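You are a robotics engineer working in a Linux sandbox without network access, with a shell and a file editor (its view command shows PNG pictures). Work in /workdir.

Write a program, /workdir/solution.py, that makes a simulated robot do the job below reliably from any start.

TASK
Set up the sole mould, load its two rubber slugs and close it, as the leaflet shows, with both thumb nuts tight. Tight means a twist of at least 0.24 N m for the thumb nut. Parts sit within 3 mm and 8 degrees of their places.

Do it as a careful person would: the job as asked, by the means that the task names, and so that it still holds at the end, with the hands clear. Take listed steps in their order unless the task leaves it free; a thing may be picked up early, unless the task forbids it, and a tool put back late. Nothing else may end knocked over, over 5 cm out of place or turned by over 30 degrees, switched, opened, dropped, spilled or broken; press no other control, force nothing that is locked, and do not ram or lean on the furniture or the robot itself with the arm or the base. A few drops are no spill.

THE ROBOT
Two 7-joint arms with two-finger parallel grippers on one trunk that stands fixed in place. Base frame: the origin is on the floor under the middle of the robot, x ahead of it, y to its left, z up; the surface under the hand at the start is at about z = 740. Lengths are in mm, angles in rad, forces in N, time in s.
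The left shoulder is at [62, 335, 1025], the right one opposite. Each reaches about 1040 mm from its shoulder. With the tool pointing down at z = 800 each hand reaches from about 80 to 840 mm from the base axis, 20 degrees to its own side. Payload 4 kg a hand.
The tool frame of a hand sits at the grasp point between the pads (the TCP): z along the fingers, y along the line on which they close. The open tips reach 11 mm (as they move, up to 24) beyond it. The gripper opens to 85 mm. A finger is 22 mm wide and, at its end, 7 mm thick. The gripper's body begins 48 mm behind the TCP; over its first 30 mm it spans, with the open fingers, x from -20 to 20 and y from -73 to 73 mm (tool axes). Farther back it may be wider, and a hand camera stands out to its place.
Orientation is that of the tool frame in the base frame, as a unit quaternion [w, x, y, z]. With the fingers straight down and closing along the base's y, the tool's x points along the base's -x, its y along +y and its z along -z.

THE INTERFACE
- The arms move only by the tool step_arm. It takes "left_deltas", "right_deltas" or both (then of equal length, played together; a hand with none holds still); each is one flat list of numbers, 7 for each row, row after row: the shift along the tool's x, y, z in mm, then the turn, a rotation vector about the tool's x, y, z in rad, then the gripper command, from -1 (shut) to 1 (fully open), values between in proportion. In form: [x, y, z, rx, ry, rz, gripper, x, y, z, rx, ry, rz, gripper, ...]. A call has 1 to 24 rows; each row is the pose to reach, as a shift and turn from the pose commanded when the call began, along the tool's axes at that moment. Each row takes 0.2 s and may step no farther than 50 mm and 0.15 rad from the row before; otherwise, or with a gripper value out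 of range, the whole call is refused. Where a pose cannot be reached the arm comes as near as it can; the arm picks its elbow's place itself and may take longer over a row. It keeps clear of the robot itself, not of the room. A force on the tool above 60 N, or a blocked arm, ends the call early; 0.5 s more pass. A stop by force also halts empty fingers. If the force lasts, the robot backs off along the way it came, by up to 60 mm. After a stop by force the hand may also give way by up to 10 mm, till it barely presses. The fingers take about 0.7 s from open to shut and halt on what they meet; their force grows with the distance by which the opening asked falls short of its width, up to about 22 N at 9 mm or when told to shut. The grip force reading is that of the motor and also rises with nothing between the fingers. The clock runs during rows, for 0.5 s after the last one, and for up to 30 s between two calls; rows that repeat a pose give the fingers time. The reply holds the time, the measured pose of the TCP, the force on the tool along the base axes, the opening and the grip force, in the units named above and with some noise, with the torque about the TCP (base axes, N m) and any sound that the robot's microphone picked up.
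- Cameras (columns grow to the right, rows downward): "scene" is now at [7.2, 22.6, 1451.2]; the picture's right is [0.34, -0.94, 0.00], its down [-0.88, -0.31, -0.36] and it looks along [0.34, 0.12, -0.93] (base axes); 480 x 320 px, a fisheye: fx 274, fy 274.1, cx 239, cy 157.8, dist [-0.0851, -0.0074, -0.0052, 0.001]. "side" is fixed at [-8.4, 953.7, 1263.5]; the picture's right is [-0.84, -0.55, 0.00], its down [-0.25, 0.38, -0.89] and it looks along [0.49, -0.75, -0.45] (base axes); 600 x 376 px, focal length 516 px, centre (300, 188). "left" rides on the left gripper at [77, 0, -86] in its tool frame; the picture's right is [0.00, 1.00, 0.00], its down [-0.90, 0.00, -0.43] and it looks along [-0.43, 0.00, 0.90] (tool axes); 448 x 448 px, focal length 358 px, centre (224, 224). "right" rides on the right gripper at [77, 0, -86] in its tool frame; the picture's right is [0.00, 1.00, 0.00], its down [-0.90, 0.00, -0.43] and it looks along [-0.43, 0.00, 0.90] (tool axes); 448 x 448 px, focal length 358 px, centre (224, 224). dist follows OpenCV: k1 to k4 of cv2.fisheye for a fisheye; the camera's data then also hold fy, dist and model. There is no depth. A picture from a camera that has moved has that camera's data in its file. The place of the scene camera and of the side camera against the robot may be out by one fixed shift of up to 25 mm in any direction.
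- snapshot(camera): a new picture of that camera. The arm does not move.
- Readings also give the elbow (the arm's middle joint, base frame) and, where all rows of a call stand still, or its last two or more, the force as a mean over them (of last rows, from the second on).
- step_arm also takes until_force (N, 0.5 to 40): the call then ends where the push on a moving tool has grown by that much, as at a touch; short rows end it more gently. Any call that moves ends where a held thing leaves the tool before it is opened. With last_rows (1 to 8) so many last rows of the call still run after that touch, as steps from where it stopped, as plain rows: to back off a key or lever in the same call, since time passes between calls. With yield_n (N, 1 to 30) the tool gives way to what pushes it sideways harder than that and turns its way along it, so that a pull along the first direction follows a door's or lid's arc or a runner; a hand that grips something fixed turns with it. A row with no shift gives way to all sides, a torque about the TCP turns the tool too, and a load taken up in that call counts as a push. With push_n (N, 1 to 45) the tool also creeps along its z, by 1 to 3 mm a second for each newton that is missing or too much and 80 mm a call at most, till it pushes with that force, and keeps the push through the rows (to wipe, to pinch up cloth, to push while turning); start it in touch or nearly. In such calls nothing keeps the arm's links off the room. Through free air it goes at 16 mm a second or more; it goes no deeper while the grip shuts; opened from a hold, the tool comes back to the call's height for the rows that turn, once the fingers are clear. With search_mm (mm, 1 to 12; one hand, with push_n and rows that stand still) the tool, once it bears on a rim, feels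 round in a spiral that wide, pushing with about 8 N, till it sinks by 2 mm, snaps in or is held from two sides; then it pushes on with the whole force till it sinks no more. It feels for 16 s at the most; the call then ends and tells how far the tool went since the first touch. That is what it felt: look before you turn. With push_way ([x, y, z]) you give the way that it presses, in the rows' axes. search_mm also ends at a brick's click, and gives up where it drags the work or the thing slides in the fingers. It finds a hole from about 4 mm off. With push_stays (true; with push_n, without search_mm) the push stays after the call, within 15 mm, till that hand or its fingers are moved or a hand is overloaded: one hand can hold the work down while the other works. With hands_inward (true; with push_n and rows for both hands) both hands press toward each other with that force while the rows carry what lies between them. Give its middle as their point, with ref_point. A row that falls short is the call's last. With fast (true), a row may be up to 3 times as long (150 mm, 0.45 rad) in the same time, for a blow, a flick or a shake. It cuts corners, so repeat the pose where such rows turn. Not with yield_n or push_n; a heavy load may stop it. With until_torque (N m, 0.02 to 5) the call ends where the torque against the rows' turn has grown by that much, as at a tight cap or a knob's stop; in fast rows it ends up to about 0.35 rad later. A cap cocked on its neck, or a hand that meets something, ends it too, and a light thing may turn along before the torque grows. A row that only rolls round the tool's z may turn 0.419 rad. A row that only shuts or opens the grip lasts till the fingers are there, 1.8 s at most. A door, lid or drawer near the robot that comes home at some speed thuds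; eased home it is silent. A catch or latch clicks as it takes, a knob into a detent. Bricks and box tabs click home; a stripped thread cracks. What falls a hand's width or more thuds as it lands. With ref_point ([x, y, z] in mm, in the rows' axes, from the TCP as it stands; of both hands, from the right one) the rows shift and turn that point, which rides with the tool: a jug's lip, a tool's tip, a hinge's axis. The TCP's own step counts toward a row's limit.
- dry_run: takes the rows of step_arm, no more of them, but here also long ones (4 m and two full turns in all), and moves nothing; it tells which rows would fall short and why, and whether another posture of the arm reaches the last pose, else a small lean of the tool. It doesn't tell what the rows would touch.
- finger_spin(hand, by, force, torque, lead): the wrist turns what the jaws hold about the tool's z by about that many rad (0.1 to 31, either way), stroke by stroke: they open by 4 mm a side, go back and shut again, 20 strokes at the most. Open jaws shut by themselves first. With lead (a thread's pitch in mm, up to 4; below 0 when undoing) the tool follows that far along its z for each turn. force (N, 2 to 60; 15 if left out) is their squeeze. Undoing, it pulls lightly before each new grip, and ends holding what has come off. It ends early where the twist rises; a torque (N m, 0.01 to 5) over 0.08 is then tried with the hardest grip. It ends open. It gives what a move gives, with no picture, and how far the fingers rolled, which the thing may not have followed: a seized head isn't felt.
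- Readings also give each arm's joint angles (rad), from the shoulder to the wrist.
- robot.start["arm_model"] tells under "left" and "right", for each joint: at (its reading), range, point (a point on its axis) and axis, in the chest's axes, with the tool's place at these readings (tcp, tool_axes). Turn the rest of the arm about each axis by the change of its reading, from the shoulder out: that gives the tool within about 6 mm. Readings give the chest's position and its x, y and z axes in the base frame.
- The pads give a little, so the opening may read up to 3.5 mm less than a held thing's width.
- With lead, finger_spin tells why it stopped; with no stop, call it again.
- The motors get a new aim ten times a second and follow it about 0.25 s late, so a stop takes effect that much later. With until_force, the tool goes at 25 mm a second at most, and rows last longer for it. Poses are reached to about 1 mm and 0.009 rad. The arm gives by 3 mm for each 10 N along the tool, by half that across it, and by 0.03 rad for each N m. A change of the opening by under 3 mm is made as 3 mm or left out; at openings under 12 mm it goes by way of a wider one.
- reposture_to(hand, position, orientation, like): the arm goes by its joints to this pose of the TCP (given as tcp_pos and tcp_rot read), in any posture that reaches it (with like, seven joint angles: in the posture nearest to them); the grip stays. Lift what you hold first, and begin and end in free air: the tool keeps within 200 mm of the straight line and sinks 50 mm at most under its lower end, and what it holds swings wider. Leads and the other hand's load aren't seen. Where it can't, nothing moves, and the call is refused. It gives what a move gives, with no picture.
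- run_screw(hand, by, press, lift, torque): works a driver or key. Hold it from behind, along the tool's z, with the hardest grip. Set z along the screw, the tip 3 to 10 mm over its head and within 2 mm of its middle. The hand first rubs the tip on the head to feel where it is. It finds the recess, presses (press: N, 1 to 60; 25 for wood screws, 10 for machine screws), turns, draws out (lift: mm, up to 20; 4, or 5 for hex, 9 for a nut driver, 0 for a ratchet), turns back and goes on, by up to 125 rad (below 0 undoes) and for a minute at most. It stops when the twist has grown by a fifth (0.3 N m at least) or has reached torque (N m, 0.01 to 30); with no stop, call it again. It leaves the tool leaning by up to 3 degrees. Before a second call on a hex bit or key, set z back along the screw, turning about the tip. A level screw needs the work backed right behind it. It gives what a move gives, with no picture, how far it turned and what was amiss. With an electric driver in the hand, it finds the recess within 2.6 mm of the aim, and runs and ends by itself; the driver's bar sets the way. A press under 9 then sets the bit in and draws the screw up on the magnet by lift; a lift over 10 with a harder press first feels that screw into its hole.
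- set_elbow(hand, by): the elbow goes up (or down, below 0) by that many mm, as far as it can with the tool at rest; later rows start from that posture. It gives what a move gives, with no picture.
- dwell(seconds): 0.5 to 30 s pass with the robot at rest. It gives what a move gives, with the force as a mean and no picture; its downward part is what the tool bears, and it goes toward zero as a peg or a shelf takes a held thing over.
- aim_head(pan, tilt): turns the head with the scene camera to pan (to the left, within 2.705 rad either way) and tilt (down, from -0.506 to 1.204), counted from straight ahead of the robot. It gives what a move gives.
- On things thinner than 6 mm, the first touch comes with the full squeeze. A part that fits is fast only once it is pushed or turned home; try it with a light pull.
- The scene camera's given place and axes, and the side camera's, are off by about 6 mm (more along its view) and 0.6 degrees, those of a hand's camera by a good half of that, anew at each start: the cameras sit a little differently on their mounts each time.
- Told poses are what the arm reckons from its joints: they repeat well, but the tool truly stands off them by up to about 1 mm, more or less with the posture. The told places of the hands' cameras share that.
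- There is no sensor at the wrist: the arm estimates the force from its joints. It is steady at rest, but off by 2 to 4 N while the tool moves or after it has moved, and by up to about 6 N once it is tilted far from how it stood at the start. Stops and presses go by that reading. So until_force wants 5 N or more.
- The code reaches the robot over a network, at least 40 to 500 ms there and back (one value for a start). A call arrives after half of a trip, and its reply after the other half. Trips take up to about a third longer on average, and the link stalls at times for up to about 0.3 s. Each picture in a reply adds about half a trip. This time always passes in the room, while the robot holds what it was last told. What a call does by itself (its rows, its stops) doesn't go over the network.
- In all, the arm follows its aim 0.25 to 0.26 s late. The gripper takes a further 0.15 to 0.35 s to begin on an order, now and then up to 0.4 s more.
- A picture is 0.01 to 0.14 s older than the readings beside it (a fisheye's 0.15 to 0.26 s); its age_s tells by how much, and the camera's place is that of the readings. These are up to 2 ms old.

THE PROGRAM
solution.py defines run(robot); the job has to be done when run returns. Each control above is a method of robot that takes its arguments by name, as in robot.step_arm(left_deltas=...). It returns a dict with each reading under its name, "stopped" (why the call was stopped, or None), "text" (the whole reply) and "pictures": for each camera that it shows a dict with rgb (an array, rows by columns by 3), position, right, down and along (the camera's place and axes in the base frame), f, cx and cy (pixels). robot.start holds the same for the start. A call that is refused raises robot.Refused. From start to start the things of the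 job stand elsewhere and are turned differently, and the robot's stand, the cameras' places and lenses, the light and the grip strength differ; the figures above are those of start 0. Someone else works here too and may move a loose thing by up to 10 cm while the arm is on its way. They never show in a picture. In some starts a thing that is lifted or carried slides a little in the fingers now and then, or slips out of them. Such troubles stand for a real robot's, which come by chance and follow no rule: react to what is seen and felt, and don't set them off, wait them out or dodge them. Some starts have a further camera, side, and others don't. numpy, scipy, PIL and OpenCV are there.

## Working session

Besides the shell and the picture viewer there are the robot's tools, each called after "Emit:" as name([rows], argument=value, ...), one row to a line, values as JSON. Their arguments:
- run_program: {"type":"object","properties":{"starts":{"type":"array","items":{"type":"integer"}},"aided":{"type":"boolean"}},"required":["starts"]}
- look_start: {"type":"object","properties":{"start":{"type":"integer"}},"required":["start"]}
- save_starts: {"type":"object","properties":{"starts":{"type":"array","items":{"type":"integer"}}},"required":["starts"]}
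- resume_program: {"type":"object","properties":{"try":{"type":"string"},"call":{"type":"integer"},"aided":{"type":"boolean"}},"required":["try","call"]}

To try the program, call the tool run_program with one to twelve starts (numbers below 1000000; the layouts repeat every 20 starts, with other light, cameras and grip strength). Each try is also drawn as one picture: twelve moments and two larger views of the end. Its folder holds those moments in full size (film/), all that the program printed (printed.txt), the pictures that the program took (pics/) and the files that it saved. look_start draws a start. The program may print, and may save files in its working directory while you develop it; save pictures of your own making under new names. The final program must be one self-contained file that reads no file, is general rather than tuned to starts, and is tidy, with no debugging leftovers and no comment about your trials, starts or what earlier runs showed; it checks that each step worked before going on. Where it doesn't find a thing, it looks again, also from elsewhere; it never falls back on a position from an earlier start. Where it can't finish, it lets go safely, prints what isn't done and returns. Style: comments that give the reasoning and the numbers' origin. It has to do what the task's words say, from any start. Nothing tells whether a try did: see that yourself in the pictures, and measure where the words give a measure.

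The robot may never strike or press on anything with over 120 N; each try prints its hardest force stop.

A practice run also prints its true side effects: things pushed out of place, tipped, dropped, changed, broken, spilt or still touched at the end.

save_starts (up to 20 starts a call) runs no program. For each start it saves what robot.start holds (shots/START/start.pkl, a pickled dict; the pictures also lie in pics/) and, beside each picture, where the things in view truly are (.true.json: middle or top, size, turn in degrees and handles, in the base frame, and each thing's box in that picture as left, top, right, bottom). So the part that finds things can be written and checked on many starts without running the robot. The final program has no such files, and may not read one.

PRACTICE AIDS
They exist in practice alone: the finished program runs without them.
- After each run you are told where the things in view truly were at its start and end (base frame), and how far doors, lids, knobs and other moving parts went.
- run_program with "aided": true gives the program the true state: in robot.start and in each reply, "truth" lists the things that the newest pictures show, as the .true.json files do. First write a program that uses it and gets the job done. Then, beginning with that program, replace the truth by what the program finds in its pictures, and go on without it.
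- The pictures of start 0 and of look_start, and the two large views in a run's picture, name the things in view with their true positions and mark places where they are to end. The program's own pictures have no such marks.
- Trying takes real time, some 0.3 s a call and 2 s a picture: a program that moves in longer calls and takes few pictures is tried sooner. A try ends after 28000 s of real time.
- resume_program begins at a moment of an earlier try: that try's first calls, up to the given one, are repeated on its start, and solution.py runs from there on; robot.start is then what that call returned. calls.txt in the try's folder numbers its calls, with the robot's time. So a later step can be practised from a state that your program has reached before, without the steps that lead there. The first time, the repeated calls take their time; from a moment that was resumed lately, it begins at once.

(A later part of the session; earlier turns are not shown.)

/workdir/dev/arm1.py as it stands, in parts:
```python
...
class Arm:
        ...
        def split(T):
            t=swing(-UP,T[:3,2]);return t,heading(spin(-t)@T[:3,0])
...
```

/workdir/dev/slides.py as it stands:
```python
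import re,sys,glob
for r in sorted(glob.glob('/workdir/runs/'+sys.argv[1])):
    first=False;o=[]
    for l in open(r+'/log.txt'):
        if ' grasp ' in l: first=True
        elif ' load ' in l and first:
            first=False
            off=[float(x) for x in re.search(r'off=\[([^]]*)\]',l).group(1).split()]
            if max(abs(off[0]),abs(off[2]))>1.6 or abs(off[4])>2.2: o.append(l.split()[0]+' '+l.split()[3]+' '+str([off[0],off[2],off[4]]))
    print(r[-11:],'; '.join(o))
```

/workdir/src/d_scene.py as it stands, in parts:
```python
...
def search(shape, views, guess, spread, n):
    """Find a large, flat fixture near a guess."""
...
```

```bash
cd /workdir; cat > dev/tries.py <<'E'
import re,sys,glob
for r in sorted(glob.glob('/workdir/runs/'+sys.argv[1])):
    o=[];cur=None
    for l in open(r+'/log.txt'):
        w=l.split()
        if len(w)<3: continue
        if w[2]=='grasp': cur=[w[0],w[3],[]];o.append(cur)
        elif w[2]=='down' and cur: cur[2].append(float(re.search(r'err=\[\S+ \S+ (\S+)\]',l).group(1)))
    print(r[-11:],len(o),'; '.join(f"{a} {b} {' '.join(f'{x:.0f}' for x in c)}" for a,b,c in o if len(c)>1))
E
python3 dev/tries.py '016_*'; python3 dev/slides.py '016_*'; grep -h " end " runs/016_*/log.txt | cut -d' ' -f4- | tr '\n' ' '
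```

```text
016_start62 20 226 slug -1 0; 360 silver 5 0
016_start63 0 
016_start66 21 131 toe 7 10 9 -0; 229 core 8 10 0
016_start67 21 98 heel 8 9 0; 300 guide 14 3 3; 331 guide 14 2
016_start69 0 
016_start70 0 
016_start71 20 117 toe 8 2
016_start73 21 125 toe 7 10 8 7 9 8 7 8 0; 383 guide 14 3; 407 guide 14 2
016_start74 21 121 toe 8 -0; 323 guide 14 17 18 14 18 14 16 18 -0
016_start75 22 366 guide 14 3 2
016_start76 20 103 heel 7 1; 403 red 5 2; 432 lid 8 -1
016_start78 20 105 heel 7 9 0
016_start62 462 collar [-1.8, 2.1, 1.0]
016_start63 
016_start66 234 core [3.8, 4.3, -8.4]; 463 collar [-2.6, 2.0, 0.75]
016_start67 
016_start69 
016_start70 
016_start71 
016_start73 
016_start74 
016_start75 
016_start76 109 heel [-0.42, 1.4, 2.3]; 408 red [5.2, 6.2, 3.6]
016_start78 267 slug [-2.6, 2.9, -0.97]
real=2221.9 cpu=60.9 stopped=None extra={'right hand out of reach, approached as far as the arm can': 'row 7 (row 7: joint 6, 7 at its end (1 is at the shoulder); short by 17.0 mm and 0.017 rad)'} stopped=None extra={'right hand out of reach, approached as far as the arm can': 'row 3 (row 3: joint 6, 7 at its end (1 is at the shoulder); short by 21.0 mm and 0.017 rad)'} stopped=None extra={'right hand out of reach, approached as far as the arm can': 'row 3 (row 3: joint 6, 7 at its end (1 is at the shoulder); short by 19.0 mm and 0.017 rad)'} stopped=None extra={'right hand out of reach, approached as far as the arm can': 'row 7 (row 7: joint 6, 7 at its end (1 is at the shoulder); short by 18.0 mm and 0.017 rad)'} stopped=None extra={'right hand out of reach, approached as far as the arm can': 'row 3 (row 3: joint 6, 7 at its end (1 is at the shoulder); short by 20.0 mm and 0.017 rad)'} stopped=None extra={'right hand out of reach, approached as far as the arm can': 'row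 3 (row 3: joint 6, 7 at its end (1 is at the shoulder); short by 19.0 mm and 0.017 rad)'} stopped=None extra={'right hand out of reach, approached as far as the arm can': 'row 7 (row 7: joint 6, 7 at its end (1 is at the shoulder); short by 21.0 mm and 0.017 rad)'} stopped=None extra={'right hand out of reach, approached as far as the arm can': 'row 3 (row 3: joint 6, 7 at its end (1 is at the shoulder); short by 22.0 mm and 0.017 rad)'} stopped=None extra={'right hand out of reach, approached as far as the arm can': 'row 3 (row 3: joint 6, 7 at its end (1 is at the shoulder); short by 21.0 mm and 0.017 rad)'} stopped=None extra={'right hand out of reach, approached as far as the arm can': 'row 7 (row 7: joint 6, 7 at its end (1 is at the shoulder); short by 11.0 mm and 0.017 rad)'} stopped=None extra={'right hand out of reach, approached as far as the arm can': 'row 3 (row 3: joint 6, 7 at its end (1 is at the shoulder); short by 17.0 mm and 0.017 rad)'} stopped=None extra={'right hand out of reach, approached as far as the arm can': 'row 3 (row 3: joint 6, 7 at its end (1 is at the shoulder); short by 16.0 mm and 0.017 rad)'} stopped=None extra={'right hand out of reach, approached as far as the arm can': 'row 8 (row 8: joint 6, 7 at its end (1 is at the shoulder); short by 30.0 mm and 0.035 rad)'} stopped=None extra={'right hand out of reach, approached as far as the arm can': 'row 3 (row 3: joint 6, 7 at its end (1 is at the shoulder); short by 27.0 mm and 0.035 rad)'} stopped=None extra={'right hand out of reach, approached as far as the arm can': 'row 3 (row 3: joint 6, 7 at its end (1 is at the shoulder); short by 24.0 mm and 0.035 rad)'} stopped=None extra={'right hand out of reach, approached as far as the arm can': 'row 7 (row 7: joint 6, 7 at its end (1 is at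 the shoulder); short by 26.0 mm and 0.017 rad)'} stopped=None extra={'right hand out of reach, approached as far as the arm can': 'row 3 (row 3: joint 6, 7 at its end (1 is at the shoulder); short by 24.0 mm and 0.035 rad)'} stopped=None extra={'right hand out of reach, approached as far as the arm can': 'row 3 (row 3: joint 6, 7 at its end (1 is at the shoulder); short by 22.0 mm and 0.017 rad)'} stopped=None extra={'right hand out of reach, approached as far as the arm can': 'row 8 (row 8: joint 6, 7 at its end (1 is at the shoulder); short by 31.0 mm and 0.035 rad)'} stopped=None extra={'right hand out of reach, approached as far as the arm can': 'row 3 (row 3: joint 6, 7 at its end (1 is at the shoulder); short by 27.0 mm and 0.035 rad)'} stopped=None extra={'right hand out of reach, approached as far as the arm can': 'row 3 (row 3: joint 6, 7 at its end (1 is at the shoulder); short by 25.0 mm and 0.035 rad)'} stopped=None extra={'right hand out of reach, approached as far as the arm can': 'row 7 (row 7: joint 6, 7 at its end (1 is at the shoulder); short by 9.0 mm and 0.017 rad)'} stopped=None extra={'right hand out of reach, approached as far as the arm can': 'row 3 (row 3: joint 6, 7 at its end (1 is at the shoulder); short by 17.0 mm and 0.017 rad)'} stopped=None extra={'right hand out of reach, approached as far as the arm can': 'row 3 (row 3: joint 6, 7 at its end (1 is at the shoulder); short by 15.0 mm and 0.017 rad)'} stopped=None extra={'right hand out of reach, approached as far as the arm can': 'row 7 (row 7: joint 6, 7 at its end (1 is at the shoulder); short by 26.0 mm and 0.017 rad)'} stopped=None extra={'right hand out of reach, approached as far as the arm can': 'row 3 (row 3: joint 6, 7 at its end (1 is at the shoulder); short by 24.0 mm and 0.017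 rad)'} stopped=None extra={'right hand out of reach, approached as far as the arm can': 'row 3 (row 3: joint 6, 7 at its end (1 is at the shoulder); short by 22.0 mm and 0.017 rad)'} real=514.0 cpu=11.5 stopped=None extra={'left hand out of reach, approached as far as the arm can': 'row 9 (row 9: joint 6, 7 at its end (1 is at the shoulder); short by 4.0 mm and 0.07 rad)'} stopped=None extra={'left hand out of reach, approached as far as the arm can': 'row 3 (row 3: joint 6, 7 at its end (1 is at the shoulder); short by 6.0 mm and 0.105 rad)'} stopped=None extra={'left hand out of reach, approached as far as the arm can': 'row 3 (row 3: joint 6, 7 at its end (1 is at the shoulder); short by 6.0 mm and 0.105 rad)'} stopped=None extra={'left hand out of reach, approached as far as the arm can': 'row 3 (row 3: joint 6, 7 at its end (1 is at the shoulder); short by 7.0 mm and 0.122 rad)'} stopped=None extra={'left hand out of reach, approached as far as the arm can': 'row 3 (row 3: joint 6, 7 at its end (1 is at the shoulder); short by 6.0 mm and 0.122 rad)'} stopped=None extra={'left hand out of reach, approached as far as the arm can': 'row 3 (row 3: joint 6, 7 at its end (1 is at the shoulder); short by 6.0 mm and 0.122 rad)'} stopped=None extra={'left hand out of reach, approached as far as the arm can': 'row 3 (row 3: joint 6, 7 at its end (1 is at the shoulder); short by 6.0 mm and 0.122 rad)'} stopped=None extra={'left hand out of reach, approached as far as the arm can': 'row 3 (row 3: joint 6, 7 at its end (1 is at the shoulder); short by 6.0 mm and 0.122 rad)'} stopped=None extra={'left hand out of reach, approached as far as the arm can': 'row 3 (row 3: joint 6, 7 at its end (1 is at the shoulder); short by 6.0 mm and 0.105 rad)'} stopped=None extra={'left hand out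 of reach, approached as far as the arm can': 'row 3 (row 3: joint 6, 7 at its end (1 is at the shoulder); short by 6.0 mm and 0.105 rad)'} stopped=None extra={'left hand out of reach, approached as far as the arm can': 'row 3 (row 3: joint 6, 7 at its end (1 is at the shoulder); short by 6.0 mm and 0.105 rad)'} stopped=None extra={'left hand out of reach, approached as far as the arm can': 'row 3 (row 3: joint 6, 7 at its end (1 is at the shoulder); short by 6.0 mm and 0.105 rad)'} stopped=None extra={'left hand out of reach, approached as far as the arm can': 'row 3 (row 3: joint 6, 7 at its end (1 is at the shoulder); short by 6.0 mm and 0.105 rad)'} stopped=None extra={'left hand out of reach, approached as far as the arm can': 'row 3 (row 3: joint 6, 7 at its end (1 is at the shoulder); short by 5.0 mm and 0.105 rad)'} stopped=None extra={'left hand out of reach, approached as far as the arm can': 'row 3 (row 3: joint 6, 7 at its end (1 is at the shoulder); short by 5.0 mm and 0.105 rad)'} stopped=None extra={'left hand out of reach, approached as far as the arm can': 'row 3 (row 3: joint 6, 7 at its end (1 is at the shoulder); short by 5.0 mm and 0.105 rad)'} stopped=None extra={'left hand out of reach, approached as far as the arm can': 'row 3 (row 3: joint 6, 7 at its end (1 is at the shoulder); short by 5.0 mm and 0.105 rad)'} stopped=None extra={'left hand out of reach, approached as far as the arm can': 'row 3 (row 3: joint 6, 7 at its end (1 is at the shoulder); short by 5.0 mm and 0.105 rad)'} stopped=None extra={'left hand out of reach, approached as far as the arm can': 'row 3 (row 3: joint 6, 7 at its end (1 is at the shoulder); short by 5.0 mm and 0.105 rad)'} stopped=None extra={'left hand out of reach, approached as far as the arm can': 'row 3 (row 3: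 joint 6, 7 at its end (1 is at the shoulder); short by 5.0 mm and 0.105 rad)'} stopped=None extra={'left hand out of reach, approached as far as the arm can': 'row 3 (row 3: joint 6, 7 at its end (1 is at the shoulder); short by 5.0 mm and 0.105 rad)'} stopped=None extra={'left hand out of reach, approached as far as the arm can': 'row 3 (row 3: joint 6, 7 at its end (1 is at the shoulder); short by 5.0 mm and 0.105 rad)'} stopped=None extra={'left hand out of reach, approached as far as the arm can': 'row 3 (row 3: joint 6, 7 at its end (1 is at the shoulder); short by 5.0 mm and 0.105 rad)'} stopped=None extra={'left hand out of reach, approached as far as the arm can': 'row 3 (row 3: joint 6, 7 at its end (1 is at the shoulder); short by 5.0 mm and 0.105 rad)'} stopped=None extra={'left hand out of reach, approached as far as the arm can': 'row 3 (row 3: joint 6, 7 at its end (1 is at the shoulder); short by 30.0 mm and 0.035 rad)'} stopped=None extra={'left hand out of reach, approached as far as the arm can': 'row 3 (row 3: joint 6, 7 at its end (1 is at the shoulder); short by 30.0 mm and 0.035 rad)'} stopped=None extra={'left hand out of reach, approached as far as the arm can': 'row 3 (row 3: joint 6, 7 at its end (1 is at the shoulder); short by 30.0 mm and 0.035 rad)'} stopped=None extra={'left hand out of reach, approached as far as the arm can': 'row 3 (row 3: joint 6, 7 at its end (1 is at the shoulder); short by 29.0 mm and 0.035 rad)'} stopped=None extra={'left hand out of reach, approached as far as the arm can': 'row 3 (row 3: joint 6, 7 at its end (1 is at the shoulder); short by 32.0 mm and 0.035 rad)'} stopped=None extra={'left hand out of reach, approached as far as the arm can': 'row 3 (row 3: joint 6, 7 at its end (1 is at the shoulder); short by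 32.0 mm and 0.035 rad)'} stopped=None extra={'left hand out of reach, approached as far as the arm can': 'row 3 (row 3: joint 6, 7 at its end (1 is at the shoulder); short by 31.0 mm and 0.035 rad)'} stopped=None extra={'left hand out of reach, approached as far as the arm can': 'row 3 (row 3: joint 6, 7 at its end (1 is at the shoulder); short by 31.0 mm and 0.035 rad)'} stopped=None extra={'left hand out of reach, approached as far as the arm can': 'row 3 (row 3: joint 6, 7 at its end (1 is at the shoulder); short by 31.0 mm and 0.035 rad)'} real=1702.1 cpu=62.9 real=2334.8 cpu=67.5 stopped=None extra={'left hand out of reach, approached as far as the arm can': 'row 7 (row 7: joint 6, 7 at its end (1 is at the shoulder); short by 19.0 mm and 0.035 rad)'} stopped=None extra={'left hand out of reach, approached as far as the arm can': 'row 3 (row 3: joint 6, 7 at its end (1 is at the shoulder); short by 21.0 mm and 0.052 rad)'} stopped=None extra={'left hand out of reach, approached as far as the arm can': 'row 3 (row 3: joint 6, 7 at its end (1 is at the shoulder); short by 19.0 mm and 0.035 rad)'} stopped=None extra={'left hand out of reach, approached as far as the arm can': 'row 7 (row 7: joint 6, 7 at its end (1 is at the shoulder); short by 18.0 mm and 0.035 rad)'} stopped=None extra={'left hand out of reach, approached as far as the arm can': 'row 3 (row 3: joint 6, 7 at its end (1 is at the shoulder); short by 20.0 mm and 0.052 rad)'} stopped=None extra={'left hand out of reach, approached as far as the arm can': 'row 3 (row 3: joint 6, 7 at its end (1 is at the shoulder); short by 19.0 mm and 0.052 rad)'} stopped=None extra={'left hand out of reach, approached as far as the arm can': 'row 7 (row 7: joint 6, 7 at its end (1 is at the shoulder); short by 18.0 mm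 and 0.035 rad)'} stopped=None extra={'left hand out of reach, approached as far as the arm can': 'row 3 (row 3: joint 6, 7 at its end (1 is at the shoulder); short by 20.0 mm and 0.052 rad)'} stopped=None extra={'left hand out of reach, approached as far as the arm can': 'row 3 (row 3: joint 6, 7 at its end (1 is at the shoulder); short by 20.0 mm and 0.052 rad)'} stopped=None extra={'left hand out of reach, approached as far as the arm can': 'row 7 (row 7: joint 6, 7 at its end (1 is at the shoulder); short by 18.0 mm and 0.035 rad)'} stopped=None extra={'left hand out of reach, approached as far as the arm can': 'row 3 (row 3: joint 6, 7 at its end (1 is at the shoulder); short by 20.0 mm and 0.052 rad)'} stopped=None extra={'left hand out of reach, approached as far as the arm can': 'row 3 (row 3: joint 6, 7 at its end (1 is at the shoulder); short by 19.0 mm and 0.052 rad)'} stopped=None extra={'left hand out of reach, approached as far as the arm can': 'row 7 (row 7: joint 6, 7 at its end (1 is at the shoulder); short by 25.0 mm and 0.052 rad)'} stopped=None extra={'left hand out of reach, approached as far as the arm can': 'row 3 (row 3: joint 6, 7 at its end (1 is at the shoulder); short by 24.0 mm and 0.052 rad)'} stopped=None extra={'left hand out of reach, approached as far as the arm can': 'row 3 (row 3: joint 6, 7 at its end (1 is at the shoulder); short by 22.0 mm and 0.052 rad)'} stopped=None extra={'left hand out of reach, approached as far as the arm can': 'row 7 (row 7: joint 6, 7 at its end (1 is at the shoulder); short by 25.0 mm and 0.07 rad)'} stopped=None extra={'left hand out of reach, approached as far as the arm can': 'row 3 (row 3: joint 6, 7 at its end (1 is at the shoulder); short by 24.0 mm and 0.052 rad)'} stopped=None extra={'left hand out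 of reach, approached as far as the arm can': 'row 3 (row 3: joint 6, 7 at its end (1 is at the shoulder); short by 22.0 mm and 0.052 rad)'} stopped=None extra={'left hand out of reach, approached as far as the arm can': 'row 7 (row 7: joint 6, 7 at its end (1 is at the shoulder); short by 19.0 mm and 0.035 rad)'} stopped=None extra={'left hand out of reach, approached as far as the arm can': 'row 3 (row 3: joint 6, 7 at its end (1 is at the shoulder); short by 21.0 mm and 0.052 rad)'} stopped=None extra={'left hand out of reach, approached as far as the arm can': 'row 3 (row 3: joint 6, 7 at its e< truncated 5645 characters >hort by 21.0 mm and 0.052 rad)'} stopped=None extra={'left hand out of reach, approached as far as the arm can': 'row 3 (row 3: joint 6, 7 at its end (1 is at the shoulder); short by 19.0 mm and 0.052 rad)'} stopped=None extra={'left hand out of reach, approached as far as the arm can': 'row 7 (row 7: joint 6, 7 at its end (1 is at the shoulder); short by 19.0 mm and 0.035 rad)'} stopped=None extra={'left hand out of reach, approached as far as the arm can': 'row 3 (row 3: joint 6, 7 at its end (1 is at the shoulder); short by 21.0 mm and 0.052 rad)'} stopped=None extra={'left hand out of reach, approached as far as the arm can': 'row 3 (row 3: joint 6, 7 at its end (1 is at the shoulder); short by 20.0 mm and 0.052 rad)'} stopped=None extra={'left hand out of reach, approached as far as the arm can': 'row 7 (row 7: joint 6, 7 at its end (1 is at the shoulder); short by 19.0 mm and 0.035 rad)'} stopped=None extra={'left hand out of reach, approached as far as the arm can': 'row 3 (row 3: joint 6, 7 at its end (1 is at the shoulder); short by 21.0 mm and 0.052 rad)'} stopped=None extra={'left hand out of reach, approached as far as the arm can': 'row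 3 (row 3: joint 6, 7 at its end (1 is at the shoulder); short by 20.0 mm and 0.052 rad)'} stopped=None extra={'left hand out of reach, approached as far as the arm can': 'row 7 (row 7: joint 6, 7 at its end (1 is at the shoulder); short by 19.0 mm and 0.035 rad)'} stopped=None extra={'left hand out of reach, approached as far as the arm can': 'row 3 (row 3: joint 6, 7 at its end (1 is at the shoulder); short by 20.0 mm and 0.052 rad)'} stopped=None extra={'left hand out of reach, approached as far as the arm can': 'row 3 (row 3: joint 6, 7 at its end (1 is at the shoulder); short by 19.0 mm and 0.052 rad)'} stopped=None extra={'left hand out of reach, approached as far as the arm can': 'row 7 (row 7: joint 6, 7 at its end (1 is at the shoulder); short by 34.0 mm and 0.052 rad)'} stopped=None extra={'left hand out of reach, approached as far as the arm can': 'row 3 (row 3: joint 6, 7 at its end (1 is at the shoulder); short by 21.0 mm and 0.035 rad)'} stopped=None extra={'left hand out of reach, approached as far as the arm can': 'row 3 (row 3: joint 6, 7 at its end (1 is at the shoulder); short by 22.0 mm and 0.035 rad)'} stopped=None extra={'left hand out of reach, approached as far as the arm can': 'row 3 (row 3: joint 6, 7 at its end (1 is at the shoulder); short by 23.0 mm and 0.035 rad)'} stopped=None extra={'left hand out of reach, approached as far as the arm can': 'row 3 (row 3: joint 6, 7 at its end (1 is at the shoulder); short by 23.0 mm and 0.035 rad)'} stopped=None extra={'left hand out of reach, approached as far as the arm can': 'row 3 (row 3: joint 6, 7 at its end (1 is at the shoulder); short by 22.0 mm and 0.035 rad)'} stopped=None extra={'left hand out of reach, approached as far as the arm can': 'row 3 (row 3: joint 6, 7 at its end (1 is at the shoulder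); short by 21.0 mm and 0.035 rad)'} stopped=None extra={'left hand out of reach, approached as far as the arm can': 'row 3 (row 3: joint 6, 7 at its end (1 is at the shoulder); short by 23.0 mm and 0.035 rad)'} stopped=None extra={'left hand out of reach, approached as far as the arm can': 'row 3 (row 3: joint 6, 7 at its end (1 is at the shoulder); short by 27.0 mm and 0.035 rad)'} real=223.4 cpu=2.5 real=4761.1 cpu=65.1 stopped=None extra={'left hand out of reach, approached as far as the arm can': 'row 11 (row 11: joint 6, 7 at its end (1 is at the shoulder); short by 33.0 mm and 0.07 rad)'} stopped=None extra={'left hand out of reach, approached as far as the arm can': 'row 3 (row 3: joint 6, 7 at its end (1 is at the shoulder); short by 33.0 mm and 0.07 rad)'} stopped=None extra={'left hand out of reach, approached as far as the arm can': 'row 3 (row 3: joint 6, 7 at its end (1 is at the shoulder); short by 33.0 mm and 0.07 rad)'} stopped=None extra={'left hand out of reach, approached as far as the arm can': 'row 3 (row 3: joint 6, 7 at its end (1 is at the shoulder); short by 32.0 mm and 0.07 rad)'} stopped=None extra={'left hand out of reach, approached as far as the arm can': 'row 3 (row 3: joint 6, 7 at its end (1 is at the shoulder); short by 32.0 mm and 0.07 rad)'} stopped=None extra={'left hand out of reach, approached as far as the arm can': 'row 3 (row 3: joint 6, 7 at its end (1 is at the shoulder); short by 31.0 mm and 0.07 rad)'} stopped=None extra={'left hand out of reach, approached as far as the arm can': 'row 3 (row 3: joint 6, 7 at its end (1 is at the shoulder); short by 31.0 mm and 0.07 rad)'} stopped=None extra={'left hand out of reach, approached as far as the arm can': 'row 3 (row 3: joint 6, 7 at its end (1 is at the shoulder); short by 31.0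 mm and 0.07 rad)'} stopped=None extra={'left hand out of reach, approached as far as the arm can': 'row 3 (row 3: joint 6, 7 at its end (1 is at the shoulder); short by 31.0 mm and 0.07 rad)'} stopped=None extra={'left hand out of reach, approached as far as the arm can': 'row 3 (row 3: joint 6, 7 at its end (1 is at the shoulder); short by 30.0 mm and 0.07 rad)'} stopped=None extra={'left hand out of reach, approached as far as the arm can': 'row 3 (row 3: joint 6, 7 at its end (1 is at the shoulder); short by 30.0 mm and 0.07 rad)'} stopped=None extra={'left hand out of reach, approached as far as the arm can': 'row 3 (row 3: joint 6, 7 at its end (1 is at the shoulder); short by 30.0 mm and 0.07 rad)'} stopped=None extra={'left hand out of reach, approached as far as the arm can': 'row 3 (row 3: joint 6, 7 at its end (1 is at the shoulder); short by 30.0 mm and 0.07 rad)'} stopped=None extra={'left hand out of reach, approached as far as the arm can': 'row 3 (row 3: joint 6, 7 at its end (1 is at the shoulder); short by 30.0 mm and 0.07 rad)'} stopped=None extra={'left hand out of reach, approached as far as the arm can': 'row 3 (row 3: joint 6, 7 at its end (1 is at the shoulder); short by 30.0 mm and 0.07 rad)'} stopped=None extra={'left hand out of reach, approached as far as the arm can': 'row 3 (row 3: joint 6, 7 at its end (1 is at the shoulder); short by 30.0 mm and 0.07 rad)'} stopped=None extra={'left hand out of reach, approached as far as the arm can': 'row 3 (row 3: joint 6, 7 at its end (1 is at the shoulder); short by 29.0 mm and 0.07 rad)'} stopped=None extra={'left hand out of reach, approached as far as the arm can': 'row 3 (row 3: joint 6, 7 at its end (1 is at the shoulder); short by 29.0 mm and 0.07 rad)'} stopped=None extra={'left hand out of reach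, approached as far as the arm can': 'row 3 (row 3: joint 6, 7 at its end (1 is at the shoulder); short by 29.0 mm and 0.07 rad)'} stopped=None extra={'left hand out of reach, approached as far as the arm can': 'row 3 (row 3: joint 6, 7 at its end (1 is at the shoulder); short by 34.0 mm and 0.07 rad)'} stopped=None extra={'left hand out of reach, approached as far as the arm can': 'row 3 (row 3: joint 6, 7 at its end (1 is at the shoulder); short by 34.0 mm and 0.07 rad)'} stopped=None extra={'left hand out of reach, approached as far as the arm can': 'row 3 (row 3: joint 6, 7 at its end (1 is at the shoulder); short by 34.0 mm and 0.07 rad)'} stopped=None extra={'left hand out of reach, approached as far as the arm can': 'row 3 (row 3: joint 6, 7 at its end (1 is at the shoulder); short by 33.0 mm and 0.07 rad)'} stopped=None extra={'left hand out of reach, approached as far as the arm can': 'row 3 (row 3: joint 6, 7 at its end (1 is at the shoulder); short by 33.0 mm and 0.07 rad)'} stopped=None extra={'left hand out of reach, approached as far as the arm can': 'row 3 (row 3: joint 6, 7 at its end (1 is at the shoulder); short by 33.0 mm and 0.07 rad)'} stopped=None extra={'left hand out of reach, approached as far as the arm can': 'row 3 (row 3: joint 6, 7 at its end (1 is at the shoulder); short by 33.0 mm and 0.07 rad)'} stopped=None extra={'left hand out of reach, approached as far as the arm can': 'row 3 (row 3: joint 6, 7 at its end (1 is at the shoulder); short by 33.0 mm and 0.07 rad)'} stopped=None extra={'left hand out of reach, approached as far as the arm can': 'row 3 (row 3: joint 6, 7 at its end (1 is at the shoulder); short by 33.0 mm and 0.07 rad)'} stopped=None extra={'left hand out of reach, approached as far as the arm can': 'row 3 (row 3: joint 6,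 7 at its end (1 is at the shoulder); short by 32.0 mm and 0.07 rad)'} stopped=None extra={'left hand out of reach, approached as far as the arm can': 'row 3 (row 3: joint 6, 7 at its end (1 is at the shoulder); short by 32.0 mm and 0.07 rad)'} stopped=None extra={'left hand out of reach, approached as far as the arm can': 'row 3 (row 3: joint 6, 7 at its end (1 is at the shoulder); short by 32.0 mm and 0.07 rad)'} stopped=None extra={'left hand out of reach, approached as far as the arm can': 'row 3 (row 3: joint 6, 7 at its end (1 is at the shoulder); short by 32.0 mm and 0.07 rad)'} stopped=None extra={'left hand out of reach, approached as far as the arm can': 'row 3 (row 3: joint 6, 7 at its end (1 is at the shoulder); short by 32.0 mm and 0.07 rad)'} real=1741.7 cpu=66.3 real=2324.9 cpu=66.8 real=2434.0 cpu=64.5 real=2386.7 cpu=64.3 stopped=None extra={'left hand out of reach, approached as far as the arm can': 'row 12 (row 12: joint 6, 7 at its end (1 is at the shoulder); short by 7.0 mm and 0.122 rad)'} stopped=None extra={'left hand out of reach, approached as far as the arm can': 'row 3 (row 3: joint 6, 7 at its end (1 is at the shoulder); short by 6.0 mm and 0.122 rad)'} stopped=None extra={'left hand out of reach, approached as far as the arm can': 'row 3 (row 3: joint 6, 7 at its end (1 is at the shoulder); short by 6.0 mm and 0.105 rad)'} stopped=None extra={'left hand out of reach, approached as far as the arm can': 'row 3 (row 3: joint 6, 7 at its end (1 is at the shoulder); short by 8.0 mm and 0.122 rad)'} stopped=None extra={'left hand out of reach, approached as far as the arm can': 'row 3 (row 3: joint 6, 7 at its end (1 is at the shoulder); short by 7.0 mm and 0.122 rad)'} stopped=None extra={'left hand out of reach, approached as far as the arm can':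 'row 3 (row 3: joint 6, 7 at its end (1 is at the shoulder); short by 7.0 mm and 0.122 rad)'} stopped=None extra={'left hand out of reach, approached as far as the arm can': 'row 3 (row 3: joint 6, 7 at its end (1 is at the shoulder); short by 7.0 mm and 0.122 rad)'} stopped=None extra={'left hand out of reach, approached as far as the arm can': 'row 3 (row 3: joint 6, 7 at its end (1 is at the shoulder); short by 7.0 mm and 0.122 rad)'} stopped=None extra={'left hand out of reach, approached as far as the arm can': 'row 3 (row 3: joint 6, 7 at its end (1 is at the shoulder); short by 7.0 mm and 0.122 rad)'} stopped=None extra={'left hand out of reach, approached as far as the arm can': 'row 3 (row 3: joint 6, 7 at its end (1 is at the shoulder); short by 7.0 mm and 0.122 rad)'} stopped=None extra={'left hand out of reach, approached as far as the arm can': 'row 3 (row 3: joint 6, 7 at its end (1 is at the shoulder); short by 6.0 mm and 0.122 rad)'} stopped=None extra={'left hand out of reach, approached as far as the arm can': 'row 3 (row 3: joint 6, 7 at its end (1 is at the shoulder); short by 6.0 mm and 0.122 rad)'} stopped=None extra={'left hand out of reach, approached as far as the arm can': 'row 3 (row 3: joint 6, 7 at its end (1 is at the shoulder); short by 6.0 mm and 0.122 rad)'} stopped=None extra={'left hand out of reach, approached as far as the arm can': 'row 3 (row 3: joint 6, 7 at its end (1 is at the shoulder); short by 6.0 mm and 0.122 rad)'} stopped=None extra={'left hand out of reach, approached as far as the arm can': 'row 3 (row 3: joint 6, 7 at its end (1 is at the shoulder); short by 6.0 mm and 0.122 rad)'} stopped=None extra={'left hand out of reach, approached as far as the arm can': 'row 3 (row 3: joint 6, 7 at its end (1 is at the shoulder);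 short by 6.0 mm and 0.122 rad)'} stopped=None extra={'left hand out of reach, approached as far as the arm can': 'row 3 (row 3: joint 6, 7 at its end (1 is at the shoulder); short by 6.0 mm and 0.122 rad)'} stopped=None extra={'left hand out of reach, approached as far as the arm can': 'row 3 (row 3: joint 6, 7 at its end (1 is at the shoulder); short by 6.0 mm and 0.105 rad)'} stopped=None extra={'left hand out of reach, approached as far as the arm can': 'row 3 (row 3: joint 6, 7 at its end (1 is at the shoulder); short by 6.0 mm and 0.105 rad)'} stopped=None extra={'left hand out of reach, approached as far as the arm can': 'row 3 (row 3: joint 6, 7 at its end (1 is at the shoulder); short by 6.0 mm and 0.105 rad)'} stopped=None extra={'left hand out of reach, approached as far as the arm can': 'row 3 (row 3: joint 6, 7 at its end (1 is at the shoulder); short by 6.0 mm and 0.105 rad)'} stopped=None extra={'left hand out of reach, approached as far as the arm can': 'row 3 (row 3: joint 6, 7 at its end (1 is at the shoulder); short by 6.0 mm and 0.105 rad)'} stopped=None extra={'left hand out of reach, approached as far as the arm can': 'row 3 (row 3: joint 6, 7 at its end (1 is at the shoulder); short by 6.0 mm and 0.105 rad)'} stopped=None extra={'left hand out of reach, approached as far as the arm can': 'row 3 (row 3: joint 6, 7 at its end (1 is at the shoulder); short by 6.0 mm and 0.105 rad)'} stopped=None extra={'left hand out of reach, approached as far as the arm can': 'row 3 (row 3: joint 6, 7 at its end (1 is at the shoulder); short by 23.0 mm and 0.017 rad)'} stopped=None extra={'left hand out of reach, approached as far as the arm can': 'row 3 (row 3: joint 6, 7 at its end (1 is at the shoulder); short by 22.0 mm and 0.017 rad)'} stopped=None extra={'left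 hand out of reach, approached as far as the arm can': 'row 3 (row 3: joint 6, 7 at its end (1 is at the shoulder); short by 32.0 mm and 0.017 rad)'} stopped=None extra={'left hand out of reach, approached as far as the arm can': 'row 3 (row 3: joint 6, 7 at its end (1 is at the shoulder); short by 31.0 mm and 0.017 rad)'} stopped=None extra={'left hand out of reach, approached as far as the arm can': 'row 3 (row 3: joint 6, 7 at its end (1 is at the shoulder); short by 31.0 mm and 0.017 rad)'} stopped=None extra={'left hand out of reach, approached as far as the arm can': 'row 3 (row 3: joint 6, 7 at its end (1 is at the shoulder); short by 29.0 mm and 0.017 rad)'} stopped=None extra={'left hand out of reach, approached as far as the arm can': 'row 3 (row 3: joint 6, 7 at its end (1 is at the shoulder); short by 29.0 mm and 0.017 rad)'} stopped=None extra={'left hand out of reach, approached as far as the arm can': 'row 3 (row 3: joint 6, 7 at its end (1 is at the shoulder); short by 29.0 mm and 0.017 rad)'} stopped=None extra={'left hand out of reach, approached as far as the arm can': 'row 3 (row 3: joint 6, 7 at its end (1 is at the shoulder); short by 28.0 mm and 0.017 rad)'} real=1558.7 cpu=59.7 
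```

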